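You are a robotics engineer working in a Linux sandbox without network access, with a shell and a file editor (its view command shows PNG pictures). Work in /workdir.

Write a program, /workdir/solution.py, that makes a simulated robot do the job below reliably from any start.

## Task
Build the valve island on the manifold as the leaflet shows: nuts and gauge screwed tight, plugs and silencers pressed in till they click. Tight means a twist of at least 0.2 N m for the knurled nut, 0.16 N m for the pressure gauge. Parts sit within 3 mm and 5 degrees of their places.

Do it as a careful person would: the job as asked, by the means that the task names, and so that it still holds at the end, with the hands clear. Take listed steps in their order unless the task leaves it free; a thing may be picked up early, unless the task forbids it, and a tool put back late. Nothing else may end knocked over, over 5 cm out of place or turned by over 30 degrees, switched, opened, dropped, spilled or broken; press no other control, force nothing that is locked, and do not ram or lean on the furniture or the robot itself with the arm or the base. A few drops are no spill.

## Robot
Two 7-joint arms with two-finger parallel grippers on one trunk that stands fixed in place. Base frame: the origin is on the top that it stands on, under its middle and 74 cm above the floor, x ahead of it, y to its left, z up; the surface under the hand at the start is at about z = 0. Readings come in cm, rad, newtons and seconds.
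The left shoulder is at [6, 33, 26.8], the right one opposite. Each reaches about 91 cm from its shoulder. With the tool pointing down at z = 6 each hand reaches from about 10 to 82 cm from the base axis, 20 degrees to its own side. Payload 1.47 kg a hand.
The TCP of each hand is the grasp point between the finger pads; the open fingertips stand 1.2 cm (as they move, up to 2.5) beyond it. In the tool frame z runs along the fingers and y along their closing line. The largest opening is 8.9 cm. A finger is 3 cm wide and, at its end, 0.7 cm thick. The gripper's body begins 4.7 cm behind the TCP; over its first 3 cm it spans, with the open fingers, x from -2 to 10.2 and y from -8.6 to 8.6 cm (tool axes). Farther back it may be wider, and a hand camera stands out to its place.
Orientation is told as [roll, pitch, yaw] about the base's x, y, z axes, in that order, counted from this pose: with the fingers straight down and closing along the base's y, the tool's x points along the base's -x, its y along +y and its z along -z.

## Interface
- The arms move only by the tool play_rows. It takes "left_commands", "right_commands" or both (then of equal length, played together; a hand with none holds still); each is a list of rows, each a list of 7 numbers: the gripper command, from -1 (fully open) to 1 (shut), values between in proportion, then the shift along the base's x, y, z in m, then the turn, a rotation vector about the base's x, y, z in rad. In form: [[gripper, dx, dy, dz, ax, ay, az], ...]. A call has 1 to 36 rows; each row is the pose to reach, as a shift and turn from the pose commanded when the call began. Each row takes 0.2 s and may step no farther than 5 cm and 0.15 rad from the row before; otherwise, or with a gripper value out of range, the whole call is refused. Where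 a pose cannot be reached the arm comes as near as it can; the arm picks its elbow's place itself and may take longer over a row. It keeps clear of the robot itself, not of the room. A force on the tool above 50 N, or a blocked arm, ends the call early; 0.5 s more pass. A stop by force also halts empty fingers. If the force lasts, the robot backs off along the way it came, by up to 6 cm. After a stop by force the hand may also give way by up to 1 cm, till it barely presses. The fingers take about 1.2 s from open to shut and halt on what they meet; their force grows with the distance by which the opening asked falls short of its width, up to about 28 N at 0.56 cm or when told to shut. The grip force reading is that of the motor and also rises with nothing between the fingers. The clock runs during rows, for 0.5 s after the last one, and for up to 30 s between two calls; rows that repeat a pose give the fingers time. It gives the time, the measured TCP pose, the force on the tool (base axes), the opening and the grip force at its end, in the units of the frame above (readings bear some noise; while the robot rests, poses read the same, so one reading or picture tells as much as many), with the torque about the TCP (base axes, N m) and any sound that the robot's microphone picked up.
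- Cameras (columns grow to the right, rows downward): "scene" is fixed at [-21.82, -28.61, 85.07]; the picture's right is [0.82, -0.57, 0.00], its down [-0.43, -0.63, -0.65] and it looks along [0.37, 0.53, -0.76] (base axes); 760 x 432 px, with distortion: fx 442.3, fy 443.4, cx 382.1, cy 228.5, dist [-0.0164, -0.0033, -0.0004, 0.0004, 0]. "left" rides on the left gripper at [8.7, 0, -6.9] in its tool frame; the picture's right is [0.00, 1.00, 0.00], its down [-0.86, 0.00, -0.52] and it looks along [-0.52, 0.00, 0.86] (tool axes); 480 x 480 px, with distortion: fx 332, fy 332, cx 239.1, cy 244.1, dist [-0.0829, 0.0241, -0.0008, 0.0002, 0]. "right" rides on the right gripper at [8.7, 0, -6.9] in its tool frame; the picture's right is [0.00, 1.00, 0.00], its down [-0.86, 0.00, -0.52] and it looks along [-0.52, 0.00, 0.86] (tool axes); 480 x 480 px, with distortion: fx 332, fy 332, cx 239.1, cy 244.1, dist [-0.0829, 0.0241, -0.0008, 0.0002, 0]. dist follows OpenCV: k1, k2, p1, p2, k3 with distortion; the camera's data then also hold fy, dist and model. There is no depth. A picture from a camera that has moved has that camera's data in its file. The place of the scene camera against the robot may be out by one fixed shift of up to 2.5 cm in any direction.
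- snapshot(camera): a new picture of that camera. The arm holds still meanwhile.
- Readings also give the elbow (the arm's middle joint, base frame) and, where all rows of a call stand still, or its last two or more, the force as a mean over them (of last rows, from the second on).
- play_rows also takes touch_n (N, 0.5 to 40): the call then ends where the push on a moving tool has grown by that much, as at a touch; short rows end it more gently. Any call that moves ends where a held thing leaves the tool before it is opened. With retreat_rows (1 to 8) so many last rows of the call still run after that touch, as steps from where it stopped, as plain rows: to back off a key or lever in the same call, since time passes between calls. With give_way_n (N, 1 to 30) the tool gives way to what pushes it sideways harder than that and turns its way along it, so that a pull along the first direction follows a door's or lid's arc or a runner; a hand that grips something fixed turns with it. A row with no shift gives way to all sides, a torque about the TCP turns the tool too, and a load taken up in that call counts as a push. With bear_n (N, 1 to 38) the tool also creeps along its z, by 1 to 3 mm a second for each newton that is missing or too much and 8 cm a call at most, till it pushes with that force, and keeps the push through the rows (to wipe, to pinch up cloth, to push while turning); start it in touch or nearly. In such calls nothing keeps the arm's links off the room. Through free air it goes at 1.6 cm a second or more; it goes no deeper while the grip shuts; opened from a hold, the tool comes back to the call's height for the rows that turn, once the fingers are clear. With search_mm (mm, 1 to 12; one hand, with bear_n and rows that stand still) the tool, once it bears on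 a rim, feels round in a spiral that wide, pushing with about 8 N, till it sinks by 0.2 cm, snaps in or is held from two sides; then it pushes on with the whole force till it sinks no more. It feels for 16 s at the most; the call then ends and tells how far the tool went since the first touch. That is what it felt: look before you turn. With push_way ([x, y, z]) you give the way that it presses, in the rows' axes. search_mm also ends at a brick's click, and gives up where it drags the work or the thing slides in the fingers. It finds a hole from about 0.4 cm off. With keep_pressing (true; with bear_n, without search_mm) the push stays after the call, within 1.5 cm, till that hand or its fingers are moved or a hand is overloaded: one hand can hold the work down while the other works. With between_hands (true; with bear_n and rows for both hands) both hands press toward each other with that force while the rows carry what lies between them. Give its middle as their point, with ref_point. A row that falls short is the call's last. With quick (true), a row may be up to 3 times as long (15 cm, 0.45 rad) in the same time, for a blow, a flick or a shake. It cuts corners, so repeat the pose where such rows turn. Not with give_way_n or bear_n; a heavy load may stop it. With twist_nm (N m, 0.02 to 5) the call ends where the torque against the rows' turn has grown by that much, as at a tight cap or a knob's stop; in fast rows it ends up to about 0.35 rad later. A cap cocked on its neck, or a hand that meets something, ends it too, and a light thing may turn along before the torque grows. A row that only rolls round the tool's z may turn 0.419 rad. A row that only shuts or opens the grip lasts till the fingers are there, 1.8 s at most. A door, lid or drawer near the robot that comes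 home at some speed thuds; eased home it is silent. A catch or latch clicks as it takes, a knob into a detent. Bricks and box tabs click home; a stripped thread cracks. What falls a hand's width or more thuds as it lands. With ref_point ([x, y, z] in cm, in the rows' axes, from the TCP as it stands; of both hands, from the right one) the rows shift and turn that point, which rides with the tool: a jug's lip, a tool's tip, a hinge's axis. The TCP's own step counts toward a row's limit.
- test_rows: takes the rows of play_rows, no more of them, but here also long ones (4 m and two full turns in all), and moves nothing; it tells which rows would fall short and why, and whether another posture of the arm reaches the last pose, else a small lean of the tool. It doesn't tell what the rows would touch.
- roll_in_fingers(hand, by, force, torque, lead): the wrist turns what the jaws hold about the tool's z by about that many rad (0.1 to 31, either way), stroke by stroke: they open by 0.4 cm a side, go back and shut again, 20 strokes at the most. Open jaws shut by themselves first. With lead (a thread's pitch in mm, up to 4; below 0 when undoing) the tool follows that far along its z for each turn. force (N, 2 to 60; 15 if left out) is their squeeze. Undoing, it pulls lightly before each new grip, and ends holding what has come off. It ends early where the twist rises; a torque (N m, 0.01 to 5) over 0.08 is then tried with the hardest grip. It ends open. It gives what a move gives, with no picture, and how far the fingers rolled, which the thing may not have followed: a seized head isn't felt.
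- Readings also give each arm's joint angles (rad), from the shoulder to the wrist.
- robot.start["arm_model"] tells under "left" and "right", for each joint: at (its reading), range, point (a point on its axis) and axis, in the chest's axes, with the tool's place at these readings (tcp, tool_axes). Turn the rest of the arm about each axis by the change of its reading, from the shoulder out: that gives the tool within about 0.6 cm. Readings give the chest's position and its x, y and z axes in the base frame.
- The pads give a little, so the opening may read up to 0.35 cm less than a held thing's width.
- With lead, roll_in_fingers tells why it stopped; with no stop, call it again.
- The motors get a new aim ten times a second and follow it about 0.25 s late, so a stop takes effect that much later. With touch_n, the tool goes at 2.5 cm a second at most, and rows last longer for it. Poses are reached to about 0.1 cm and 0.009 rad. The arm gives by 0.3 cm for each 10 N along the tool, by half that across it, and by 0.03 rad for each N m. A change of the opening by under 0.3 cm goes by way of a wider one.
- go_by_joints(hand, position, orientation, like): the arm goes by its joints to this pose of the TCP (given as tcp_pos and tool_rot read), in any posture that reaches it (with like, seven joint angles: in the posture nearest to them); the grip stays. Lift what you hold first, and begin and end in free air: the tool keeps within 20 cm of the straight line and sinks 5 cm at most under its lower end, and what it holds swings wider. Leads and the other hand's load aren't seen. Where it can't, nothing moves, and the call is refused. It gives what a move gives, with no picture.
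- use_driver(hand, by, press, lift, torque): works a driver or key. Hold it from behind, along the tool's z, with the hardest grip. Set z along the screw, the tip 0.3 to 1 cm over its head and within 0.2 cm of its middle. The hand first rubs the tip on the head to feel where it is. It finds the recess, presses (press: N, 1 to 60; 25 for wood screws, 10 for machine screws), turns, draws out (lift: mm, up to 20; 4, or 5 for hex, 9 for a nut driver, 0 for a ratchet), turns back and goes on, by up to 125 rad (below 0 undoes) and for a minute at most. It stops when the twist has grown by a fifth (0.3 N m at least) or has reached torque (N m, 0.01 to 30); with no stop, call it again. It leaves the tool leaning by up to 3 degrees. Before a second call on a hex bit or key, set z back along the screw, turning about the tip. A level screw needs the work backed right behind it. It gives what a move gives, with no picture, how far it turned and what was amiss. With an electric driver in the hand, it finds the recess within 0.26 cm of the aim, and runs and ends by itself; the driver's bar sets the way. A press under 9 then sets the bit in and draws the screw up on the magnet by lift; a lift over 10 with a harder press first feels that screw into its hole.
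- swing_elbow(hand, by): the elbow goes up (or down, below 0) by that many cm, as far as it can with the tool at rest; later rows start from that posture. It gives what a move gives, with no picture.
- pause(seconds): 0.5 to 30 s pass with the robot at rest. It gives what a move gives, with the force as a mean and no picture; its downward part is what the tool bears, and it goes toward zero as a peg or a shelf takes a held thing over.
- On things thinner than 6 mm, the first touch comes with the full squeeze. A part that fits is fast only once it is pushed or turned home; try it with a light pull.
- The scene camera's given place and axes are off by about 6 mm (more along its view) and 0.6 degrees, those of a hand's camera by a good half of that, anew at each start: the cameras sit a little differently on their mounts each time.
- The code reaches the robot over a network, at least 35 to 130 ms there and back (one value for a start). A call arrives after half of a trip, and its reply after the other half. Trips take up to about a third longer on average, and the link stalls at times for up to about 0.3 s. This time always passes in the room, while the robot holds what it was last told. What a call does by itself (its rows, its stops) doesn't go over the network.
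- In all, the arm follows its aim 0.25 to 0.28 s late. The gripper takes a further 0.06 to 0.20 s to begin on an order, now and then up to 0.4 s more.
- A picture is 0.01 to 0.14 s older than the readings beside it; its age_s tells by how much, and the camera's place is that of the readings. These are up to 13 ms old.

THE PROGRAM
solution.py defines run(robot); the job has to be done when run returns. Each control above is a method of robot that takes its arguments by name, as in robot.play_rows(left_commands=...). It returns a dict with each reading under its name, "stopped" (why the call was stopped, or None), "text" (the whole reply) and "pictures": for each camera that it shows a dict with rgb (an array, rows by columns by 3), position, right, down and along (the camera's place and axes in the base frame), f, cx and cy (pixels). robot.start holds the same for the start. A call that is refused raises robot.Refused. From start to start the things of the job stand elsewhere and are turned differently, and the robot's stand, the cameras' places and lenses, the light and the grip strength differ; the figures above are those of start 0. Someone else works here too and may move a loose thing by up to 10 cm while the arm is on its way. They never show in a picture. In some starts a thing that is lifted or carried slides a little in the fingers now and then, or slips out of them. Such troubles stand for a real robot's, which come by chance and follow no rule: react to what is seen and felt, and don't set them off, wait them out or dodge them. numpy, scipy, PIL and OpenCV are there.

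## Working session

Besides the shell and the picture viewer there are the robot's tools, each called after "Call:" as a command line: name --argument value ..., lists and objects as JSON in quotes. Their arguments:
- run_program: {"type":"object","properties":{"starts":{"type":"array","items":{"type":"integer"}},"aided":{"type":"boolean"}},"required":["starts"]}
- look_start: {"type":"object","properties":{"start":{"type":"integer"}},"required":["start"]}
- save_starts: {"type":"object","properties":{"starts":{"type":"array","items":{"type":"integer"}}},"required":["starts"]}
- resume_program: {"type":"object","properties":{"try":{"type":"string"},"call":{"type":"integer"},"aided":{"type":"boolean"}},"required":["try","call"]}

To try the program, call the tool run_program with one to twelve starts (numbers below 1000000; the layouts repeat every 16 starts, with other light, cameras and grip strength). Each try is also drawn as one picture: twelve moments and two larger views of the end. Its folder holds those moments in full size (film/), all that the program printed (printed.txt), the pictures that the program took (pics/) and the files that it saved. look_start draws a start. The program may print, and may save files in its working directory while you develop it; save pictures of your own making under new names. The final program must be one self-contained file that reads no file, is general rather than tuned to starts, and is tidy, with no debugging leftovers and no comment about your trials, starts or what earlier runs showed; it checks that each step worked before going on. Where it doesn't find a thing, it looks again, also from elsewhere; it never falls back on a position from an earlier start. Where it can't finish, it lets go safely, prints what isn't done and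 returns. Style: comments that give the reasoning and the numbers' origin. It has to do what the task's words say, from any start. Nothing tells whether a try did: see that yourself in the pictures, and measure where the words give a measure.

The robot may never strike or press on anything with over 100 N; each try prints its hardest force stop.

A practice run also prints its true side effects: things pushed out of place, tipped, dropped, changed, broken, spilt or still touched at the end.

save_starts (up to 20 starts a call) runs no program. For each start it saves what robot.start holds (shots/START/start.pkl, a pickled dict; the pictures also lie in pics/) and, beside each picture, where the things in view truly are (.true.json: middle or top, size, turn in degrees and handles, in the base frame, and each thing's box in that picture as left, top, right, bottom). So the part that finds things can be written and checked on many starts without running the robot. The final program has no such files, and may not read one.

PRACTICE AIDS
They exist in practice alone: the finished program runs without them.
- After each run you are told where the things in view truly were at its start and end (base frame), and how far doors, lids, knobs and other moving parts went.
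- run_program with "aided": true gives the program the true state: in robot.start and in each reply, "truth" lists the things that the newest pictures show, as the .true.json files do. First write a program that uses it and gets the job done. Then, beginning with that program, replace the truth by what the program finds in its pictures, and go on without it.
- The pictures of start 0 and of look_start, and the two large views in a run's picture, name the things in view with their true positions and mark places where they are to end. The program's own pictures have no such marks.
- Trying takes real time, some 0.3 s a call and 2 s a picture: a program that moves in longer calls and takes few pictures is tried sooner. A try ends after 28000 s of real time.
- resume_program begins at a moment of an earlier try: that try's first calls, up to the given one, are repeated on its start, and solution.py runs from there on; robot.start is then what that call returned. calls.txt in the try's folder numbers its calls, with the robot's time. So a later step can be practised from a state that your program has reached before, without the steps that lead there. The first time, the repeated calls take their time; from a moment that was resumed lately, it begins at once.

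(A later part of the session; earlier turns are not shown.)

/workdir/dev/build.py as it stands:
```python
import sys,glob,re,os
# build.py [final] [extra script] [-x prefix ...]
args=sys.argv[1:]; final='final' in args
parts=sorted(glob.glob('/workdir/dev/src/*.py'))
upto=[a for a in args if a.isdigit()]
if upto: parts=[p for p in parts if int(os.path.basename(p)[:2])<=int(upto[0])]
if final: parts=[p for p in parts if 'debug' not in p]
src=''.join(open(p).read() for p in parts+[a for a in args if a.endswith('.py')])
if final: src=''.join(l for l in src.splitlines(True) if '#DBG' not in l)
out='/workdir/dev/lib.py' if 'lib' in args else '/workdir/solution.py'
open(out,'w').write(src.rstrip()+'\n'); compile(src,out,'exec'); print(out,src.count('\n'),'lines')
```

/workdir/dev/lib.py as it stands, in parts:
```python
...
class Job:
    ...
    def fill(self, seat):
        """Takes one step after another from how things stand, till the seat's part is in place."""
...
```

```bash
cd /workdir && cat dev/src/85_job* dev/src/90_run* dev/src/05_debug*
```

```text
# --------------------------------------------------------------------------------------
# The job
# --------------------------------------------------------------------------------------
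def leaflet_seats(manifold):
    """The 19 places in the leaflet's order; stations count from the silencers' end."""
    valves = (BLUE_VALVE, GOLD_VALVE, GOLD_VALVE, BLUE_VALVE)
    # Each layer of a station: its kinds, its x and z, and the seat's depth and entry.
    layers = ((valves, 0.0, MANIFOLD_TOP, 7.1, 0.9), ((COIL,) * 4, 0.2, 5.8, 4.1, 0.9),
              ((NUT,) * 4, STUD_X, 8.6, 1.3, 0.4), ((PLUG,) * 4, -2.2, 7.82, 0.77, 0.26))
    seats = [Seat(f"{kind.name} of station {number}", kind, manifold @ flat(x, y, z), *heights)
             for kinds, x, z, *heights in layers
             for number, (kind, y) in enumerate(zip(kinds, STATIONS), 1)]
    seats += [Seat(f"{name} silencer", SILENCER, manifold @ flat(*hole, 1.42), 1.38, 0.5)
              for name, hole in zip(("far", "near"), SILENCER_HOLES)]
    return seats + [Seat("gauge", GAUGE, manifold @ flat(*GAUGE_HOLE, 1.7), 1.1, 0.33)]


def pick_site(part):
    return Site(same_poses(part.kind, part.pose), 1.2, 7.0, margins=(1.2, 0.6))


class Job:
    def __init__(self, cell):
        self.cell, self.room = cell, cell.room
        self.seats = leaflet_seats(cell.room.manifold)
        self.views = []  # (hand, point, picture) of the last close looks

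    def build(self):
        self.mark_hemmed_in()
        for seat in self.seats:
            self.fill(seat)

    def fill(self, seat):
        """Takes one step after another from how things stand, till the seat's part is in place."""
        troubles = []
        for hand in self.cell.hands:
            hand.shunned.clear()
        log('SEAT', seat.name)  #DBG
        for _ in range(80):
            try:
                holder = next((hand for hand in self.cell.hands if hand.held is not None), None)
                if self.cell.lost:
                    self.recover(seat, *self.cell.lost.pop())
                elif holder is not None:
                    self.deliver(holder, seat)
                elif seat.part is None:
                    self.fetch(seat)
                else:
                    self.finish(seat)
            except Trouble as trouble:
                troubles.append(trouble)
                log('TROUBLE', trouble)  #DBG
            if seat.done:
                return
            if len(troubles) > 14:
                break
        raise Trouble(f"gave up on the {seat.name}" + "".join(f": {last}" for last in troubles[-1:]))

    def put_away(self):
        """Sets down whatever the hands still hold."""
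        for hand in self.cell.hands:
            hand.sure = False
            for _ in range(4):
                with contextlib.suppress(Trouble):
                    if hand.held is not None:
                        self.deliver(hand, self.seats[0])

    # ---- choosing ----

    def mark_hemmed_in(self):
        """Marks the parts that the growing island would put out of reach before their turn."""
        for part in self.room.parts:
            turn_comes = [seat.kind for seat in self.seats].index(part.kind)
            if turn_comes > 1 and np.abs(apply(inverse(self.room.manifold), part.middle)[0]) < 16:
                solids = self.room.solids(self.room.parts)
                island = [seat.kind.solid(seat.pose, 0.15) for seat in self.seats[:turn_comes + 3]]
                now, later = (plan_grasp(self.cell.hands, part.kind, grasps_for(part.kind),
                                         [pick_site(part)], solids + more).cost for more in ([], island))
                part.in_the_way = later > max(now + 2, 7)
                log('   hemmed', part.kind.name, part.middle, now, later, part.in_the_way)  #DBG

    def spot(self, hand, seat, part, rest):
        """A site on the open table where this hand can leave a part for a hand that can fit it."""
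        def off_best_reach(points, hand):
            return np.maximum(np.abs(np.linalg.norm(points - hand.arm.foot, axis=-1) - 43) - 8, 0)

        kind, goal = part.kind, seat.pose[:3, 3]
        points = np.mgrid[10:62:2, -80:80:2, 1:2].reshape(3, -1).T
        points = points[self.room.on_table(points, 8)]
        free = np.min([solid.distance(points) for solid in self.room.solids([part]) + COLUMNS
                       if solid.high[2] > 0.5], 0)
        fitter = min(self.cell.hands, key=lambda hand: off_best_reach(goal, hand))
        if part.moves % 3 != 2 and off_best_reach(goal, hand) < 12:
            fitter = hand
        merit = np.minimum(free, 12) - 0.25 * (off_best_reach(points, hand) + off_best_reach(points, fitter))
        merit[free < kind.shape.radius + 0.5] = -np.inf
        places = []
        for _ in range(3):
            point = points[merit.argmax()]
            merit[np.linalg.norm(points - point, axis=1) < 8] = -np.inf
            for yaw in kind.yaws(rest, 8):
                pose = turn(Z, yaw) @ rest
                pose = moved(pose, (point - apply(pose, kind.shape.middle)) * (1, 1, 0))
                places.append(same_poses(kind, pose))
        return Site(np.concatenate(places), 1.2, 7.0)

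    def stage(self, hand, seat, part, rest):
        """Where to set a part down in one of its ways of lying, and what it then costs to go on.

        Unless it is upright, only a leaning grasp takes it further: it has to lie so that the
        hand has room for that.
        """
        site = self.spot(hand, seat, part, rest)
        if rest is part.kind.rests[0]:
            return site, 9
        options = [(None, np.inf)]
        for extra, onward in ((9, seat.site), (16, self.spot(hand, seat, part, part.kind.rests[0]))):
            plan = plan_grasp(self.cell.hands, part.kind, grasps_for(part.kind), [site, onward],
                              self.room.solids([part]))
            if plan is not NO_PLAN:
                options.append((Site(plan.accesses[0].place[None], 1.2, 7.0), extra + plan.cost / 2))
        return min(options, key=lambda option: option[1])

    def plan(self, hands, part, seat):
        """How to get a part, loose or held, to its seat; and whether that goes directly.

        If not, it is first set down in the open: upright if it can be, or else on end or as it lies.
        """
        kind, solids = part.kind, self.room.solids([part])
        if hands[0].held is part:
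            sites = []
            grasps = Grasps([inverse(hands[0].hold)], [hands[0].faces], [0], [0], leeway=-0.08)
        else:
            sites = [pick_site(part)]
            grasps = grasps_for(kind)
        best = direct = NO_PLAN
        if kind is seat.kind and (hands[0].sure or sites):
            best = direct = plan_grasp(hands, kind, grasps, sites + [seat.site], solids)
        own_seat = next(seat for seat in self.seats if seat.kind is kind and not seat.done)
        lying = max(kind.rests, key=lambda rest: rest[2, :3] @ part.pose[2, :3])
        for rest, hand in itertools.product(kind.rests[:2] + [lying], hands):
            wear = 8 * part.moves  # moving a part about again and again leads nowhere
            if best.cost < wear + (9 if rest is kind.rests[0] else 13):
                continue
            anywhere = plan_grasp([hand], kind, grasps, sites + [self.spot(hand, own_seat, part, rest)], solids)
            if anywhere is NO_PLAN:
                continue
            site, extra = self.stage(hand, own_seat, part, rest)
            plan = NO_PLAN if site is None else plan_grasp([hand], kind, grasps, sites + [site], solids)
            if plan is NO_PLAN:
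                plan, extra = anywhere, 30
            if plan.cost + extra + wear < best.cost:
                best = plan._replace(cost=plan.cost + extra + wear)
        log('   plan', kind.name, part.middle, 'tilt %.0f' % math.degrees(tilt_of(part.pose)), 'sharp %.0f' % part.sharpness, 'direct' if best is direct else 'RESTAGE', log_plan(best))  #DBG
        return best, best is direct

    # ---- looking ----

    def look_at(self, point, distance, afresh=()):
        """Pictures a place with the hand that is better placed for it."""
        hands = sorted(self.cell.hands, key=lambda hand: abs(np.linalg.norm(point - hand.arm.foot) - 38))
        for hand in hands:
            try:
                picture = hand.view(point, distance, leans=(-0.3, 0, -0.54, -0.8, 0.3, -1.1),
                                    unlike=self.last_views(hand, point), why="look")
            except Trouble:
                if hand is hands[-1]:
                    raise
            else:
                self.views = self.views[-2:] + [(hand, point, picture)]
                self.room.observe(picture, afresh)
                return picture

    def last_views(self, hand, point):
        return [picture for other, place, picture in self.views
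                if other is hand and np.linalg.norm(place - point) < 3]

    def look_closely(self, part):
        """Looks at a part from up to three sides till it shows sharply; else it isn't there."""
        for distance in (17, 20, 24):
            self.look_at(part.middle, distance, [part])
            if part not in self.room.parts or part.sharpness >= SHARP:
                return
        self.room.parts.remove(part)

    def loose(self, kind):
        return [part for part in self.room.parts if part.kind is kind and not part.fitted]

    def search(self, kind):
        for _, picture in self.cell.sweep():
            self.room.observe(picture)
            if self.loose(kind):
                return
        raise Trouble(f"no loose {kind.name} is to be seen")

    # ---- the steps ----

    def fetch(self, seat):
        """Goes for the part that is easiest to bring to a seat, and takes it if it is as expected."""
        parts = [part for part in self.room.parts if part.in_the_way] or self.loose(seat.kind)
        if not parts:
            return self.search(seat.kind)
        options = []
        for part in sorted(parts, key=lambda part: (-part.moves, tilt_of(part.pose), -part.sharpness)):
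            options.append((*self.plan(self.cell.hands, part, seat), part))
            if options[-1][0].cost < 3.5:
                break
        plan, direct, part = min(options, key=lambda option: option[0].cost)
        if not direct or plan is NO_PLAN:
            blurred = [part for part in parts if part.sharpness < SHARP]
            if blurred:
                return self.look_closely(blurred[0])
        if plan is NO_PLAN:
            plan = plan_shove(self.cell, part)
            log('   shove', part.kind.name, part.middle, log_plan(plan))  #DBG
            if plan is NO_PLAN:
                part.in_the_way = False
                raise Trouble(f"no hand gets at a {part.kind.name}")
            shove(part, plan)
            return self.look_at(part.middle, 28)

        hand = plan.hand
        approach(hand, plan.accesses[0])
        picture = hand.look("hover")
        self.room.observe(picture, [part])
        log('   seen', part in self.room.parts, 'sharp %.0f' % part.sharpness, log_truth(part, picture))  #DBG
        if part not in self.room.parts:
            return self.look_at(part.middle, 34)  # it can't have been moved far
        if part.sharpness < SHARP:
            return self.look_closely(part)
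        plan, _ = self.plan([hand], part, seat)
        if plan is not NO_PLAN:
            access = plan.accesses[0]
            by, spin = difference(access.way[-1], hand.aim)
            if (np.linalg.norm(by) < 2.5 and np.linalg.norm(spin) < 0.3
                    and np.abs(access.joints - hand.joints).max() < 0.5):
                hand.grip(access.opening)
                hand.line(access.way[-1])
                take(hand, part, plan)

    def deliver(self, hand, seat):
        """Brings the held part to its seat, or to where it can be taken better."""
        plan, direct = self.plan([hand], hand.held, seat)
        if plan is NO_PLAN:
            raise Trouble(f"there is no place for the {hand.held.kind.name} as it is held")
        access = plan.accesses[0]
        approach(hand, access)
        if not direct:
            set_down(hand, access)
        elif not follow_slip(hand):
            Insertion(hand, seat, access).run()

    def recover(self, seat, kind, point):
        """Looks for a part that has got away. It may have dropped into its seat."""
        known = len(self.loose(kind))
        for distance in (30, 40, 52):
            picture = self.look_at(point * (1, 1, 0), distance)
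            if len(self.loose(kind)) > known:
                return
            if kind is seat.kind and np.linalg.norm((point - seat.pose[:3, 3])[:2]) < 5:
                if self.shows(seat, picture, 0.7):
                    seat.part = Part(kind, seat.pose)
                    seat.part.fitted = seat.suspect = True
                    return self.room.parts.append(seat.part)

    @staticmethod
    def shows(seat, picture, within):
        """Whether a picture shows a seat's part within so many cm of its place."""
        freedom = np.diag([0.1, 0.1, 0.3, 0.02, 0.02, 0.03])
        pose, support = fit_edges(seat.kind.shape, seat.pose, [picture], freedom, reaches=(8, 5, 3, 2, 2))
        by, spin = difference(pose, seat.pose)
        log('   SEATED', seat.name, 'support %.2f' % support, by, spin, log_truth(Part(seat.kind, seat.pose), picture))  #DBG
        return support > 0.42 and np.linalg.norm(by) < within and np.linalg.norm(spin) < 0.07

    def finish(self, seat):
        """One step toward a part that is fast in its seat and known to be in its place. Where a
        picture doesn't show that, the fingertips have the last word."""
        hand = min(self.cell.hands, key=lambda hand: hand.parked)
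        if seat.fast and self.shows(seat, hand.look("seated"), 0.27):
            seat.done = True
        elif seat.kind in TIGHT and not seat.fast and not seat.suspect:
            seat.fast = Screwing(self.cell, seat).run()
            seat.suspect = False
        else:
            self.feel(seat)

    def feel(self, seat):
        """Presses on a seat's part and acts on the height at which that stands."""
        height, part = press(self.cell, seat), seat.part
        seat.done = abs(height) < 0.12 and (seat.fast or seat.kind not in TIGHT)
        if seat.done:
            return
        seat.fast = seat.suspect = False
        if height < -0.3:
            seat.part = None
            self.room.parts.remove(part)
            self.cell.lost.append((seat.kind, seat.pose[:3, 3]))
        elif seat.kind not in TIGHT or height > seat.depth - seat.entry:
            # It is taken out to be put in anew.
            site = Site(same_poses(seat.kind, moved(seat.pose, height * Z)), seat.site.rise - height, 4.0)
            plan = plan_grasp(self.cell.hands, seat.kind, grasps_for(seat.kind), [site, seat.site],
                              self.room.solids([part]))
            if plan is not NO_PLAN:
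                approach(plan.hand, plan.accesses[0])
                take(plan.hand, part, plan)
                seat.part, part.fitted = None, False
        raise Trouble(f"the top of the {seat.name} was {height:.1f} cm off its height")


def run(robot):
    cell, job = Cell(robot), None
    pickle.dump(dict(robot.start), open('start.pkl', 'wb'))  #DBG
    try:
        cell.survey()
        R = cell.room; pickle.dump((R.manifold, R.plate, R.leaflet, R.low, R.high, R.right_limit, {h.name: h.mount for h in cell.hands}), open('room.pkl', 'wb')); log('SURVEY', [sum(p.kind is k for p in R.parts) for k in KINDS])  #DBG
        job = Job(cell)
        job.build()
        print("The valve island is built.")
    except (Trouble, robot.Refused) as trouble:
        undone = [seat.name for seat in job.seats if not seat.done] if job else ["all of it"]
        print(f"Stopped, {trouble}. Not done: {', '.join(undone)}.")
        if job:
            job.put_away()
    except Exception: log(traceback.format_exc()); print(traceback.format_exc()[-600:])  #DBG
    for hand in cell.hands:
        with contextlib.suppress(Trouble):
            hand.park()
    print("done", job and sum(seat.done for seat in job.seats), cell.reply["time"])  #DBG
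import pickle, time, os, traceback
np.set_printoptions(precision=2, suppress=True, linewidth=200)
_LOG = [None]; _N = [0]; _T = [0.0]; _VERBOSE = False
def log(*a):
    if _LOG[0] is None: _LOG[0] = open('log.txt', 'w')
    _LOG[0].write('%6.1f ' % _T[0] + ' '.join(('%.2f' % v) if isinstance(v, (float, np.floating)) else str(v) for v in a) + '\n'); _LOG[0].flush()
def log_reply(hand, what):
    L = hand.cell.reply; h = hand.name; _T[0] = L['time']
    extra = [l for l in L['text'].split('\n') if not l.startswith(('time', 'left_', 'right_', 'chest', 'left joints', 'right joints', 'head pan', 'stopped', 'truth'))]
    log('    ', h[0], what, L[h + '_tcp_pos'], 'err', hand.pose[:3, 3] - hand.aim[:3, 3], 'F', L[h + '_ft_force'], 'Tz', L[h + '_torque'][2], 'op', L[h + '_opening'], L[h + '_grip_force'], 'q3,7', L[h + '_joint angles'][2], L[h + '_joint angles'][6], (L['stopped'] or '')[:110], str(extra)[:300] if extra else '')
def log_picture(cell, name, reply, why, picture):
    d = {k: v for k, v in cell.reply.items() if k not in ('text', 'pictures', 'arm_model')}
    p = dict(reply['pictures'][name]); p['rgb'] = cv2.imencode('.png', p['rgb'])[1]
    d.update(truth=reply.get('truth'), pic=p, cam=name, why=why, pose=picture.pose, hold=[(h.held and KINDS.index(h.held.kind), h.hold) for h in cell.hands])
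    pickle.dump(d, open('p%03d_%s.pkl' % (_N[0], why.replace(' ', '_')), 'wb')); log('   picture', _N[0], name, why); picture.number = _N[0]; picture.truth = reply.get('truth'); _N[0] += 1
def log_pose(T):
    return '%s yaw %.1f tilt %.1f' % (T[:3, 3], math.degrees(yaw_of(T)), math.degrees(tilt_of(T)))


def log_truth(part, picture, pose=None):
    pose = part.pose if pose is None else pose
    mid = apply(pose, part.kind.shape.middle)
    near = [t for t in getattr(picture, 'truth', None) or [] if all(w in t['name'] for w in part.kind.name.split())]
    if not near: return ''
    t = min(near, key=lambda t: np.linalg.norm(mid - t['centre']))
    return 'TRUTH off %s dyaw %.1f tilt %.1f/%s' % (mid - t['centre'], math.degrees(wrap(yaw_of(pose) - math.radians(t['yaw'] + 90))), math.degrees(tilt_of(pose)), t['tilt'])
def log_plan(plan):
    if plan.hand is None: return 'no plan'
    return '%s cost %.1f w%.1f ' % (plan.hand.name, plan.cost, plan.faces.width) + ' | '.join('%.1f at %s lean %.0f open %.1f q %s' % (a.cost, a.way[0][:3, 3], math.degrees(lean_of(a.way[0])), a.opening, a.joints) for a in plan.accesses)
```

```bash
cd /workdir && cat dev/src/50_motion* dev/src/60_survey*
```

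```text
# --------------------------------------------------------------------------------------
# Moving
# --------------------------------------------------------------------------------------
TRAVEL_GAP = 0.8  # kept on top of each solid's own gap where the arm goes fast
CAMERA_DOWN = 0.54  # the tool's pitch at which its camera looks straight down


def effort(change):
    """Rough cost of a change of the joint angles, in rad of the large joints."""
    return np.linalg.norm(change * (1, 1, 1, 1, 0.6, 0.6, 0.4), axis=-1)


class Hand:
    """One arm with its gripper and camera."""

    def __init__(self, cell, name):
        self.cell, self.name = cell, name
        start = cell.robot.start
        self.arm = Kinematics(start, name)
        self.aim = self.pose  # the pose last commanded, which rows count from
        self.asked = self.opening  # the opening last commanded
        self.held = self.faces = None  # the part in the fingers, and the faces that they hold
        self.hold = np.eye(4)  # that part's pose in the tool's frame,
        self.sure = True  # unless it has not been found there by sight or by feel
        self.refusals = 0  # grips given up in a row because the picture didn't bear them out
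        self.mount = inverse(self.pose) @ camera_pose(start["pictures"][name])
        self.table_colour = None
        self.parked = False
        self.shunned = []  # joint angles that the arm failed to get to

    def reading(self, key):
        return self.cell.reply[f"{self.name}_{key}"]

    @property
    def pose(self):
        return tool_pose(self.reading("tcp_pos"), *self.reading("tool_rot"))

    @property
    def joints(self):
        return np.array(self.reading("joint angles"))

    @property
    def opening(self):
        return float(np.clip(self.reading("opening"), 0, FULL_OPENING))

    @property
    def force(self):
        return np.array(self.cell.reply.get(f"{self.name}_mean force", self.reading("ft_force")))

    @property
    def other(self):
        return next(hand for hand in self.cell.hands if hand is not self)

    def balls(self, loaded=True):
        """Balls that fill the gripper and what it holds, in the tool's frame."""
        balls = hand_balls(round(self.opening, 1))
        if self.held is None or not loaded:
            return balls
        return np.vstack([balls, moved_balls(self.hold, self.held.kind.balls)])

    def surroundings(self):
        """Everything that this arm has to keep clear of."""
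        return self.cell.room.solids() + self.other.arm.solids(self.other.joints)

    # ---- rows ----

    def play(self, steps, **options):
        """Plays (opening, pose) steps as rows. Returns why the call stopped early, or None."""
        rows = []
        for opening, pose in steps:
            by, spin = difference(pose, self.aim)
            rows.append([float(v) for v in (1 - 2 * opening / FULL_OPENING, *by / 100, *spin)])
        begin, self.parked = self.aim, False
        reply = self.cell.take(self.cell.robot.play_rows(**{f"{self.name}_commands": rows}, **options))
        stopped = reply["stopped"]
        row = re.search(r"row (\d+)", stopped or "")
        self.rows_done = min(int(row.group(1)), len(steps)) if row else len(steps)
        self.asked, end = steps[self.rows_done - 1]
        if stopped and "on the row's line" in stopped:
            way = unit(end[:3, 3] - begin[:3, 3])
            self.aim = moved(end, way * (way @ (self.pose[:3, 3] - end[:3, 3])))
        elif stopped or "out of reach" in reply["text"]:
            self.aim, stopped = self.pose, stopped or "out of reach"
        else:
            self.aim = end
        log_reply(self, 'rows%d %s' % (len(rows), options or ''))  #DBG
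        self.check_load()
        return stopped

    def check_load(self):
        """Fingers that have lost their part go on shutting."""
        if self.held is not None and self.opening < self.faces.width - 0.6:
            kind, self.held = self.held.kind, None
            self.cell.lost.append((kind, self.pose[:3, 3]))
            raise Trouble(f"the {kind.name} has slipped out of the fingers")

    def line(self, *goals, step=2.5, rest=0, **options):
        """Goes straight to each pose, by `step` cm a row at the most, then rests for some rows."""
        poses = []
        for begin, goal in zip((self.aim, *goals), goals):
            by, spin = difference(goal, begin)
            count = max(1, math.ceil(np.linalg.norm(by) / step), math.ceil(np.linalg.norm(spin) / 0.13))
            poses += [moved(begin, by * part, spin * part) for part in np.arange(1, count + 1) / count]
        steps = [(self.asked, pose) for pose in poses + poses[-1:] * rest]
        for first in range(0, len(steps), 36):
            stopped = self.play(steps[first:first + 36], **options)
            if stopped:
                return stopped
        return None

    def nudge(self, by, **options):
        return self.line(moved(self.aim, by), **options)

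    def grip(self, opening):
        """Opens or shuts the fingers. A row that does nothing else lasts till they are there."""
        if abs(opening - self.asked) > 0.05:
            self.play([(opening, self.aim)] * 2)

    def settle(self, goal):
        """Takes up the 0.1 to 0.2 cm by which the joints stick short of a pose in free air.

        They move in steps of about 0.06 cm at the tool, so less than that is left alone.
        """
        for _ in range(3):
            by, spin = difference(goal, self.pose)
            if np.linalg.norm(by[:2]) < 0.06 and np.linalg.norm(spin) < 0.006:
                break
            self.line(moved(self.aim, 0.75 * by, 0.75 * spin), rest=1)

    # ---- travel by the joints ----

    def slack(self, joints, solids, balls):
        """Least clearance of the links and of these balls on the tool, for sets of joint angles."""
        centres = apply(self.arm.forward(joints), balls[:, :3])
        return np.minimum(self.arm.clearance(joints, solids), clearance(centres, balls[:, 3], solids))

    def leg_is_clear(self, begin, end, solids):
        """Whether the joints can go evenly from one set of angles to another."""
        # 60 cm is about the longest lever: no point moves more than 1.2 cm between samples.
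        count = math.ceil(np.abs(end - begin) @ (60, 60, 40, 45, 30, 30, 10) / 1.2 / 1.5) + 2
        slack = self.slack(np.linspace(begin, end, count), solids, self.balls())
        # An end that lies in a tight place may be left or reached, but not by a tighter one.
        ramp = 0.05 * np.arange(count)
        need = np.minimum(np.minimum(slack[0] + ramp, slack[-1] + ramp[::-1]) - 0.15, TRAVEL_GAP)
        return bool((slack >= need).all())

    @staticmethod
    def tucked(base_angle, roll=0.0, shoulder=-0.62, third=0.0):
        """Joint angles with the arm drawn in and the hand pointing down from about 41 cm."""
        elbow = 1.5 - 0.92 * shoulder
        return np.array([base_angle - third, shoulder, third, elbow, 0, math.pi - shoulder - elbow, roll])

    def quickest(self, goal, vias, solids):
        """The quickest clear way to the goal by any of these postures, or None.

        Legs are only checked once they lie on the quickest way that is left.
        """
        nodes = np.vstack([self.joints, goal, *vias])
        costs, clear = 0.7 + effort(nodes[:, None] - nodes), set()
        for _ in range(200):
            before = csgraph.dijkstra(costs, indices=1, return_predecessors=True)[1]
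            if before[0] < 0:
                break
            path = [0]
            while path[-1] != 1:
                path.append(before[path[-1]])
            for a, b in zip(path, path[1:]):
                if (a, b) not in clear and not self.leg_is_clear(nodes[a], nodes[b], solids):
                    costs[a, b] = costs[b, a] = np.inf
                    break
                clear.add((a, b))
            else:
                return nodes[path]
        return None

    def route(self, goal, solids):
        """A way to the goal that goes straight, or by higher or drawn-in postures; or None."""
        ends, vias = np.array([self.joints, goal]), []
        for joints in ends:
            raised = shift([(0, 0, 5), (0, 0, 11), (0, 0, 22)]) @ self.arm.forward(joints)
            found, valid = self.arm.solve(raised, seed=joints)
            vias += list(found[valid])
        bearings = ends[:, 0] + 0.7 * ends[:, 2]
        for part, shoulder, third in itertools.product((0, 0.5, 1), (-0.62, -0.1), (0, 0.6, -0.6)):
            weights = (1 - part, part)
            vias.append(self.tucked(bearings @ weights, ends[:, 6] @ weights, shoulder, third))
        vias = np.array(vias + [self.tucked(0.0)])
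        vias = vias[((vias > self.arm.limits[:, 0]) & (vias < self.arm.limits[:, 1])).all(1)]
        return self.quickest(goal, vias[self.slack(vias, solids, self.balls()) > TRAVEL_GAP], solids)

    def detour(self, goal, solids):
        """A way out of or into a tight place, or None: clear legs branch out at random from both
        ends, till two of them can be joined."""
        random = np.random.default_rng(len(self.shunned))
        hubs = np.array([self.joints, goal, self.tucked(0.0)])
        trees = [[self.joints]], [[goal]]  # each holds ways from its end
        for count in range(400):
            tree, other = trees[count % 2], trees[1 - count % 2]
            target = np.clip(random.choice(hubs) + random.normal(0, 0.7, 7), *self.arm.limits.T)
            way = min(tree, key=lambda way: effort(target - way[-1]))
            node = way[-1] + (target - way[-1]) * min(1, 0.6 / effort(target - way[-1]))
            before, after = self.slack(np.array([way[-1], node]), solids, self.balls())
            if after > min(before, TRAVEL_GAP) and self.leg_is_clear(way[-1], node, solids):
                tree.append(way + [node])
                back = min(other, key=lambda way: effort(node - way[-1]))
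                if self.leg_is_clear(node, back[-1], solids):
                    return self.quickest(goal, tree[-1][1:] + back[1:], solids)
        return None

    def travel(self, goal):
        """Goes through free air to these joint angles."""
        solids = self.surroundings()
        path = self.route(goal, solids)
        if path is None:
            path = self.detour(goal, solids)
            log('   detour', self.name, None if path is None else len(path), self.joints, goal)  #DBG
        self.shunned.append(goal)
        if path is None:
            raise Trouble(f"the {self.name} arm finds no clear way")
        self.parked = False
        for begin, end in zip(path, path[1:]):
            self.follow(begin, end)
        self.shunned.pop()

    def reluctance(self, joints):
        """Extra cost for joint angles near those that the arm has failed to get to."""
        return sum(5.0 * (effort(joints - failed) < 0.25) for failed in self.shunned)

    def follow(self, begin, end):
        """Goes along a leg, halved till go_by_joints takes each piece as it is.

        It would seek another way for a tool that strays 20 cm from the line or sinks by 5 cm,
        and it may refuse to tip a load far in one go. It also keeps farther off the robot's own
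        body than rows do, so those take over for a short piece that it refuses.
        """
        tools = self.arm.forward(np.linspace(begin, end, 9))
        way = tools[:, :3, 3]
        stray = np.linalg.norm(way - np.linspace(way[0], way[-1], 9), axis=1).max()
        steady = self.held is None or (tools[:, 2, :3] @ tools[0, 2, :3]).min() > math.cos(0.6)
        if stray < 14 and way[:, 2].min() > min(way[0, 2], way[-1, 2]) - 3 and steady and self.go(end):
            return
        if effort(end - begin) > 0.2:
            self.follow(begin, (begin + end) / 2)
            self.follow((begin + end) / 2, end)
        elif self.line(*tools[4::4]) or np.abs(self.joints - end).max() > 0.4:
            raise Trouble(f"the {self.name} arm is refused its way")

    def go(self, joints):
        """One call of go_by_joints. Returns False if that is refused."""
        pose = self.arm.forward(joints)[0]
        try:
            reply = self.cell.take(self.cell.robot.go_by_joints(
                hand=self.name, position=pose[:3, 3].tolist(), orientation=angles_of(pose),
                like=joints.tolist()))
        except self.cell.robot.Refused:
            log('   refused', self.name, self.held is not None, self.joints, joints, traceback.format_exc()[-60:].strip())  #DBG
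            return False
        self.aim = self.pose if reply["stopped"] else pose
        log_reply(self, 'go dq %.2f' % np.abs(self.joints - joints).max())  #DBG
        self.check_load()
        if reply["stopped"]:
            raise Trouble(f"the {self.name} arm stopped on its way: {reply['stopped']}")
        if np.abs(self.joints - joints).max() > 0.8:
            raise Trouble(f"the {self.name} arm took another posture than the one asked")
        return True

    def parking_place(self):
        """Joint angles out of the other arm's way: drawn in and as far outward as there is room.
        The third joint does the turning, so that the shoulder's housing doesn't jut forward."""
        places = np.array([self.tucked(angle, third=angle) for angle in (-0.75, -0.5, -0.25, 0.0)])
        room = self.slack(places, self.cell.room.solids(), hand_balls(FULL_OPENING))
        return places[np.argmax(room > TRAVEL_GAP) if (room > TRAVEL_GAP).any() else -1]

    def park(self):
        if not self.parked:
            self.travel(self.parking_place())
            self.parked = True

    def reach_any(self, goals, costs):
        """Travels to the cheapest of some poses that it can get to."""
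        solids, options = self.surroundings(), []
        for rank, posture in enumerate(POSTURES):
            joints, valid = self.arm.solve(goals, posture)
            index = np.flatnonzero(valid)
            if len(index):
                slack = self.slack(joints[index], solids, self.balls())
                total = (costs[index] + 0.5 * min(rank, 2) + effort(joints[index] - self.joints)
                         + self.reluctance(joints[index]))
                options += [(cost + 0.3 * (AMPLE - room), joints[i])
                            for cost, room, i in zip(total, slack, index) if room > TRAVEL_GAP]
        if not options:
            raise Trouble(f"the {self.name} arm can't get there")
        best = [joints for _, joints in sorted(options, key=lambda option: option[0])[:6]]
        self.travel(next((joints for joints in best if self.route(joints, solids) is not None), best[0]))

    # ---- the camera ----

    def view(self, point, distance, leans=(0, 0.25, -0.25, 0.5, -0.5), unlike=(), why=""):
        """Pictures a point from some distance, with the camera as upright as there is room for.

        It turns the camera away from how it was turned for the pictures in `unlike`.
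        """
        self.other.park()
        goals, costs = [], []
        for lean, yaw in itertools.product(leans, np.arange(16) * math.pi / 8):
            tool = tool_pose((0, 0, 0), pitch=CAMERA_DOWN + lean, yaw=yaw)
            goals.append(moved(tool, point - apply(tool @ self.mount, (0, 0, distance))))
            alike = max([0] + [tool[:3, 1] @ picture.tool[:3, 1] for picture in unlike])
            costs.append(5 * abs(lean - leans[0]) + 5 * alike)
        # The mast and the arms' columns should not stand in the line of sight.
        eyes = (np.array(goals) @ self.mount)[:, None, :3, 3]
        sight = point + np.linspace(5 / distance, 1, 15)[:, None] * (eyes - point)
        hidden = AMPLE - clearance(sight, np.zeros(15), FIXED_BODY + COLUMNS)
        self.reach_any(np.array(goals), costs + 1.5 * hidden)
        return self.look(why)

    def snapshot(self, why=""):
        reply = self.cell.robot.snapshot(camera=self.name)
        picture = Picture(reply["pictures"][self.name], self.pose, self.mount)
        log_picture(self.cell, self.name, reply, why, picture)  #DBG
        return picture

    def look(self, why=""):
        """A picture from where the hand is, with the robot masked and the colours balanced."""
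        picture = self.snapshot(why)
        self.hide_robot(picture)
        self.balance(picture)
        return picture

    def balance(self, picture):
        room = self.cell.room
        self.table_colour = picture.balance(room.expected(picture, room.parts), self.table_colour)

    def hide_robot(self, picture):
        picture.hide(np.vstack([MAST_BALLS, FOOT_BALLS]))
        for hand in self.cell.hands:
            arm, balls = hand.arm, hand.balls(loaded=False)
            links = np.column_stack([arm.centres(hand.joints[None])[0], arm.ball[:, 3] + 0.3])
            picture.hide(links[arm.ball_link < (6 if hand is self else 9)])
            picture.hide(moved_balls(hand.pose, balls) + (0, 0, 0, 0.08))


# --------------------------------------------------------------------------------------
# Looking round
# --------------------------------------------------------------------------------------
# From 52 cm a camera takes in 70 cm of the table, so these points (for the left hand; mirrored
# for the right one) cover all that the arms reach, most of it twice.
LOOKOUTS = np.array([(38, 22, 0), (34, 58, 0), (20, 8, 0)], float)
OVERVIEW_HEIGHT = 52.0


class Cell:
    """The robot with its two hands, and the room round it."""

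    def __init__(self, robot):
        self.robot, self.reply = robot, robot.start
        self.hands = self.left, self.right = Hand(self, "left"), Hand(self, "right")
        # A wall may stand close on the right: count on no more room there than the arm takes
        # now, or takes when it is drawn in (13.5 cm from its foot).
        arm = self.right.arm
        taken = (arm.centres(self.right.joints[None])[0, :, 1] - arm.ball[:, 3]).min()
        self.room = Room(min(taken, arm.foot[1] - 13.5))
        self.sweeps = 0
        self.lost = []  # the kind of each part that has gone astray, and where that was noticed

    def take(self, reply):
        self.reply = reply
        return reply

    def sweep(self):
        """Pictures the whole table, each time from other places. Yields (hand, picture)."""
        stray = np.array([math.sin(2.4 * self.sweeps), math.sin(1.7 * self.sweeps), 0]) * 11
        self.sweeps += 1
        for hand in sorted(self.hands, key=lambda hand: (hand.parked, hand.arm.side)):
            for lookout in LOOKOUTS * (1, hand.arm.side, 1):
                try:
                    picture = hand.view(lookout + stray, OVERVIEW_HEIGHT, why="over")
                except Trouble:
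                    log('no view', traceback.format_exc()[-150:])  #DBG
                    continue
                self.room.map_table(picture)
                yield hand, picture

    def survey(self):
        """Finds the table, the fixed things and the parts, and calibrates the cameras."""
        room = self.room
        for hand in self.hands:
            if hand.pose[2, 3] < 34:  # up over whatever may stand about
                hand.nudge((0, 0, 35 - hand.pose[2, 3]), touch_n=8)
        for hand in sorted(self.hands, key=lambda hand: -hand.pose[1, 3] * hand.arm.side):
            hand.park()

        views, sightings = [], []
        for _ in range(3):
            for hand, picture in self.sweep():
                views.append((hand, picture))
                found = find_ports(picture)
                log('   ports', None if found is None else (len(found[1]), log_pose(found[0])))  #DBG
                if found is not None:
                    sightings.append((found[0], (hand.name, picture, *found[1:])))
            if sightings:
                self.calibrate(sightings, views)
                self.find_fixtures(views)
            if all(pose is not None for pose in (room.manifold, room.plate, room.leaflet)):
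                break
        if room.manifold is None or room.leaflet is None:
            raise Trouble("the manifold or the leaflet is not to be seen")

        # Only pictures from near and far together tell a camera's shift from its tilt.
        for hand in sorted(self.hands, key=lambda hand: hand.parked):
            good = []
            for attempt in range(8):
                point = apply(room.manifold, (0, 2 * (-1) ** attempt, MANIFOLD_TOP))
                distance = (29, 18, 22, 18)[len(good)] + attempt - len(good)
                picture = hand.view(point, distance, unlike=good, why="cal")
                views.append((hand, picture))
                found = ports_near(picture, room.manifold) if good else find_ports(picture)
                log('   ports', None if found is None else (len(found[1]), log_pose(found[0])))  #DBG
                if found is not None and agree(found[0], room.manifold):
                    sightings.append((found[0], (hand.name, picture, *found[1:])))
                    good.append(picture)
                    self.calibrate(sightings, views)
                if len(good) == 4:
                    break
        if self.calibrate(sightings, views) > 0.4:
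            raise Trouble("the pictures of the manifold do not agree")
        self.find_fixtures(views)
        for hand, picture in views:
            hand.balance(picture)
            room.observe(picture)

    def calibrate(self, sightings, views):
        """Settles the manifold's pose and the cameras' mounts on the sightings that agree."""
        groups = [[other for other in sightings if agree(pose, other[0])] for pose, _ in sightings]
        group = max(groups, key=lambda group: sum(len(ports) for _, (_, _, ports, _) in group))
        self.room.manifold, mounts, misfit = calibrate(
            group[-1][0], {hand.name: hand.mount for hand in self.hands}, [seen for _, seen in group])
        for hand in self.hands:
            hand.mount = mounts[hand.name]
        for hand, picture in views:
            picture.pose = picture.tool @ hand.mount
        log('calibrated', len(group), 'of', len(sightings), log_pose(self.room.manifold), 'misfit', misfit, [h.mount[:3, 3] for h in self.hands])  #DBG
        return misfit

    def find_fixtures(self, views):
        room, pictures = self.room, [picture for _, picture in views]
        # The leaflet faces the robot to be read; the plate is the same either way round.
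        for name, shape, yaws in (("leaflet", LEAFLET_SHAPE, np.arange(-0.8, 0.81, 0.1)),
                                  ("plate", PLATE_SHAPE, np.arange(0, math.pi, 0.13))):
            pose = getattr(room, name)
            if pose is None:
                pose = find_fixture(shape, yaws, [room.evidence(picture) for picture in pictures])
            else:
                pose = fit_edges(shape, pose, pictures)[0]
            setattr(room, name, pose)
            log(name, None if pose is None else log_pose(pose))  #DBG


def agree(pose, other):
    """Whether two poses are as near as cameras that sit up to 1 cm off would see one thing."""
    by, spin = difference(pose, other)
    return np.linalg.norm(by) < 2.0 and np.linalg.norm(spin) < 0.06
```

```bash
cd /workdir && cat > dev/e21.py <<'EOF'


def _quick(self):
    for index in (0, 4, 8, 12, 16, 18):
        self.fill(self.seats[index])
Job.build = _quick
EOF
python dev/build.py dev/e21.py
```

```text
/workdir/solution.py 2688 lines
```

Call:
run_program --starts '[63,65,66,56,59]' --aided true

```text
start 63: the program ran to its end; ended at 613 s after 285 calls; force stops 0; side effects: none; picture: runs/023_start63/film.png
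truly, at the start (base frame, cm): blue lift valve middle [13.7, -8.6, 1.8], turned -129.0 degrees; black coil middle [47.9, 5.6, 1.4], turned 40.0 degrees; gold stroke valve middle [20.3, 16.0, 1.8], turned -97.0 degrees; black coil middle [52.5, 17.2, 1.4], turned 8.0 degrees; gold stroke valve middle [43.9, 31.1, 1.8], turned 163.0 degrees; black coil middle [36.3, 17.9, 1.4], turned -161.0 degrees; blue lift valve middle [4.0, 10.3, 1.8], turned -64.0 degrees; black coil middle [16.4, 3.2, 1.4], turned 35.0 degrees; knurled nut middle [24.5, -50.4, 2.8], turned -85.0 degrees; knurled nut middle [33.8, -49.0, 2.8], turned -111.0 degrees; grey plug middle [33.7, -29.2, 1.6], turned -162.0 degrees; knurled nut middle [34.8, -57.3, 2.8], turned -81.0 degrees; grey plug middle [40.4, -32.2, 1.6], turned 55.0 degrees; knurled nut middle [24.3, -55.9, 2.8], turned -80.0 degrees; grey plug middle [45.7, -58.6, 1.6], turned -83.0 degrees; white silencer middle [5.7, -56.4, 2.3], turned 60.0 degrees
truly, at the end (base frame, cm): blue lift valve middle [13.8, -14.6, 1.8], turned -130.0 degrees; black coil middle [47.9, 5.6, 1.4], turned 40.0 degrees; gold stroke valve middle [20.3, 16.0, 1.8], turned -97.0 degrees; black coil middle [52.5, 17.2, 1.4], turned 8.0 degrees; gold stroke valve middle [43.9, 31.1, 1.8], turned 163.0 degrees; black coil middle [36.3, 17.9, 1.4], turned -161.0 degrees; blue lift valve middle [25.8, -12.6, 4.6], turned -90.0 degrees; black coil middle [26.2, -12.5, 7.2], turned -91.0 degrees; knurled nut middle [24.5, -50.4, 2.8], turned -85.0 degrees; grey plug middle [18.8, -34.4, 1.6], turned -25.0 degrees; knurled nut middle [33.8, -49.0, 2.8], turned -111.0 degrees; grey plug middle [23.3, -12.5, 9.4], turned -90.0 degrees; knurled nut middle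 [28.4, -12.6, 9.4], turned -11.0 degrees; grey plug middle [40.4, -32.2, 1.6], turned 55.0 degrees; knurled nut middle [24.3, -55.9, 2.8], turned -80.0 degrees; grey plug middle [45.7, -58.6, 1.6], turned -83.0 degrees
The valve island is built.
done 6 612.9

start 65: the program ran to its end; ended at 79 s after 43 calls; force stops 0; side effects: none; picture: runs/023_start65/film.png
truly, at the start (base frame, cm): blue lift valve middle [38.5, -16.0, 1.8], turned 159.0 degrees; black coil middle [35.6, 0.2, 1.4], turned -151.0 degrees; gold stroke valve middle [30.9, 23.5, 1.8], turned -88.0 degrees; black coil middle [42.1, 10.5, 1.4], turned -40.0 degrees; gold stroke valve middle [29.4, 32.8, 1.8], turned -37.0 degrees; black coil middle [49.3, 20.0, 1.4], turned 110.0 degrees; blue lift valve middle [8.8, -7.0, 1.8], turned 164.0 degrees; black coil middle [28.1, 11.4, 1.4], turned 107.0 degrees; knurled nut middle [35.7, -49.9, 2.8], turned -102.0 degrees; grey plug middle [20.2, -67.3, 1.6], turned 166.0 degrees; knurled nut middle [24.2, -53.5, 2.8], turned -100.0 degrees; grey plug middle [18.6, -15.3, 1.1], turned -168.0 degrees; knurled nut middle [29.6, -55.1, 2.8], turned -113.0 degrees; grey plug middle [38.6, -39.8, 1.6], turned -21.0 degrees; knurled nut middle [35.3, -55.6, 2.8], turned -81.0 degrees; grey plug middle [41.1, -63.2, 1.6], turned -97.0 degrees
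truly, at the end (base frame, cm): blue lift valve middle [38.5, -16.0, 1.8], turned 159.0 degrees; black coil middle [35.6, 0.2, 1.4], turned -151.0 degrees; gold stroke valve middle [30.9, 23.5, 1.8], turned -88.0 degrees; black coil middle [42.1, 10.5, 1.4], turned -40.0 degrees; gold stroke valve middle [29.4, 32.8, 1.8], turned -37.0 degrees; black coil middle [49.3, 20.0, 1.4], turned 110.0 degrees; blue lift valve middle [8.8, -7.0, 1.8], turned 164.0 degrees; black coil middle [28.1, 11.4, 1.4], turned 107.0 degrees; knurled nut middle [35.7, -49.9, 2.8], turned -102.0 degrees; grey plug middle [20.2, -67.3, 1.6], turned 166.0 degrees; knurled nut middle [24.2, -53.5, 2.8], turned -100.0 degrees; grey plug middle [18.6, -15.3, 1.1], turned -168.0 degrees; knurled nut middle [29.6, -55.1, 2.8], turned -113.0 degrees; grey plug middle [38.6, -39.8, 1.6], turned -21.0 degrees; knurled nut middle [35.3, -55.6, 2.8], turned -81.0 degrees; grey plug middle [41.1, -63.2, 1.6], turned -97.0 degrees
Stopped, the manifold or the leaflet is not to be seen. Not done: all of it.
done None 79.0

start 66: the program ran to its end; ended at 527 s after 240 calls; force stops 0; side effects: none; picture: runs/023_start66/film.png
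truly, at the start (base frame, cm): blue lift valve middle [40.9, 2.6, 1.8], turned 91.0 degrees; black coil middle [11.7, -5.4, 1.4], turned -60.0 degrees; black coil middle [41.4, -17.7, 1.4], turned -89.0 degrees; gold stroke valve middle [4.6, 12.5, 1.8], turned -176.0 degrees; black coil middle [18.4, 24.7, 1.4], turned 133.0 degrees; blue lift valve middle [50.6, 8.5, 1.8], turned -2.0 degrees; black coil middle [30.2, 33.4, 1.4], turned -93.0 degrees; knurled nut middle [34.7, -49.3, 2.8], turned -95.0 degrees; grey plug middle [41.9, -48.4, 1.8], turned -21.0 degrees; knurled nut middle [28.3, -49.6, 2.8], turned -92.0 degrees; grey plug middle [13.4, -48.6, 1.6], turned 175.0 degrees; knurled nut middle [27.4, -57.4, 2.8], turned -56.0 degrees; grey plug middle [17.7, -68.9, 1.6], turned 85.0 degrees; knurled nut middle [23.2, -49.9, 2.8], turned -93.0 degrees; grey plug middle [40.9, -39.8, 1.6], turned 99.0 degrees; white silencer middle [19.0, -57.5, 2.3], turned -23.0 degrees
truly, at the end (base frame, cm): blue lift valve middle [40.9, 2.6, 1.8], turned 91.0 degrees; black coil middle [11.7, -5.4, 1.4], turned -60.0 degrees; gold stroke valve middle [10.3, -19.4, 1.8], turned -13.0 degrees; black coil middle [26.2, -12.6, 7.2], turned -90.0 degrees; gold stroke valve middle [4.6, 12.5, 1.8], turned -176.0 degrees; black coil middle [18.4, 24.7, 1.4], turned 133.0 degrees; blue lift valve middle [25.8, -12.6, 4.6], turned -90.0 degrees; black coil middle [30.2, 33.4, 1.4], turned -93.0 degrees; knurled nut middle [34.7, -49.3, 2.8], turned -95.0 degrees; grey plug middle [41.9, -48.4, 1.8], turned -21.0 degrees; knurled nut middle [28.3, -49.6, 2.8], turned -92.0 degrees; grey plug middle [13.4, -48.6, 1.6], turned 175.0 degrees; knurled nut middle [28.4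, -12.6, 9.4], turned 11.0 degrees; grey plug middle [23.2, -12.6, 9.4], turned -90.0 degrees; knurled nut middle [23.2, -49.9, 2.8], turned -93.0 degrees; grey plug middle [42.7, -31.0, 1.1], turned 110.0 degrees
The valve island is built.
done 6 526.9

start 56: the program ran to its end; ended at 512 s after 267 calls; force stops 0; side effects: none; picture: runs/023_start56/film.png
truly, at the start (base frame, cm): blue lift valve middle [43.7, 30.1, 1.8], turned -35.0 degrees; black coil middle [8.1, -8.7, 1.4], turned 76.0 degrees; gold stroke valve middle [38.3, -12.6, 1.8], turned -146.0 degrees; black coil middle [32.3, 12.2, 1.4], turned 85.0 degrees; gold stroke valve middle [35.8, 37.4, 1.8], turned -13.0 degrees; black coil middle [14.7, 7.3, 1.4], turned 31.0 degrees; blue lift valve middle [36.6, 1.9, 1.8], turned -15.0 degrees; black coil middle [11.7, 24.3, 1.4], turned -59.0 degrees; knurled nut middle [31.8, -42.0, 2.8], turned -94.0 degrees; grey plug middle [33.1, -28.2, 1.6], turned -98.0 degrees; knurled nut middle [33.6, -47.5, 2.8], turned -105.0 degrees; grey plug middle [45.8, -58.3, 1.6], turned 99.0 degrees; knurled nut middle [26.1, -47.7, 2.8], turned -102.0 degrees; grey plug middle [15.7, -44.1, 1.6], turned 139.0 degrees; knurled nut middle [26.5, -52.6, 2.8], turned -112.0 degrees; grey plug middle [18.2, -60.7, 1.6], turned -126.0 degrees
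truly, at the end (base frame, cm): blue lift valve middle [43.7, 30.1, 1.8], turned -35.0 degrees; black coil middle [26.2, -7.6, 7.2], turned -90.0 degrees; gold stroke valve middle [38.3, -12.6, 1.8], turned -146.0 degrees; black coil middle [32.3, 12.2, 1.4], turned 85.0 degrees; gold stroke valve middle [35.8, 37.4, 1.8], turned -13.0 degrees; black coil middle [14.7, 7.3, 1.4], turned 31.0 degrees; blue lift valve middle [25.8, -7.6, 4.6], turned -90.0 degrees; black coil middle [11.7, 24.3, 1.4], turned -59.0 degrees; knurled nut middle [28.4, -7.6, 9.4], turned -42.0 degrees; grey plug middle [23.3, -7.5, 9.4], turned -90.0 degrees; knurled nut middle [33.6, -47.5, 2.8], turned -105.0 degrees; grey plug middle [45.8, -58.3, 1.6], turned 99.0 degrees; knurled nut middle [26.1, -47.7, 2.8], turned -102.0 degrees; grey plug middle [15.7, -44.1, 1.6], turned 139.0 degrees; knurled nut middle [26.5, -52.6, 2.8], turned -112.0 degrees; grey plug middle [18.2, -60.7, 1.6], turned -126.0 degrees
The valve island is built.
done 6 512.2

start 59: the program ran to its end; ended at 552 s after 265 calls; force stops 0; side effects: none; picture: runs/023_start59/film.png
truly, at the start (base frame, cm): blue lift valve middle [36.3, 17.7, 1.8], turned -169.0 degrees; black coil middle [27.5, 11.5, 1.4], turned 68.0 degrees; gold stroke valve middle [38.7, -5.1, 1.8], turned -127.0 degrees; black coil middle [40.2, -15.6, 1.4], turned 79.0 degrees; gold stroke valve middle [13.9, 23.1, 1.8], turned -139.0 degrees; black coil middle [49.9, 21.7, 1.4], turned 64.0 degrees; blue lift valve middle [34.4, 30.1, 1.8], turned -124.0 degrees; black coil middle [15.8, 13.3, 1.4], turned 30.0 degrees; knurled nut middle [35.7, -44.4, 2.8], turned -94.0 degrees; grey plug middle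 [14.0, -17.6, 1.6], turned -12.0 degrees; knurled nut middle [29.0, -46.8, 2.8], turned -69.0 degrees; grey plug middle [43.0, -50.1, 1.6], turned 84.0 degrees; knurled nut middle [32.4, -52.5, 2.8], turned -81.0 degrees; grey plug middle [45.9, -57.2, 1.6], turned 121.0 degrees; white silencer middle [42.9, -39.1, 2.3], turned -125.0 degrees; white silencer middle [41.0, -29.4, 2.3], turned -106.0 degrees
truly, at the end (base frame, cm): blue lift valve middle [25.8, -7.6, 4.6], turned -90.0 degrees; black coil middle [26.2, -7.6, 7.2], turned -90.0 degrees; gold stroke valve middle [38.7, -5.1, 1.8], turned -127.0 degrees; black coil middle [40.2, -15.6, 1.4], turned 79.0 degrees; gold stroke valve middle [13.9, 23.1, 1.8], turned -139.0 degrees; black coil middle [49.9, 21.7, 1.4], turned 64.0 degrees; blue lift valve middle [34.4, 30.1, 1.8], turned -124.0 degrees; black coil middle [15.8, 13.3, 1.4], turned 30.0 degrees; knurled nut middle [35.7, -44.4, 2.8], turned -94.0 degrees; grey plug middle [23.2, -7.6, 9.4], turned -90.0 degrees; knurled nut middle [28.4, -7.6, 9.4], turned -22.0 degrees; grey plug middle [43.0, -50.1, 1.6], turned 84.0 degrees; knurled nut middle [32.4, -52.5, 2.8], turned -81.0 degrees; grey plug middle [45.9, -57.2, 1.6], turned 121.0 degrees; knurled nut middle [24.3, -57.1, 2.8], turned -105.0 degrees; grey plug middle [16.9, -49.7, 1.6], turned -21.0 degrees
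The valve island is built.
done 6 552.0
```

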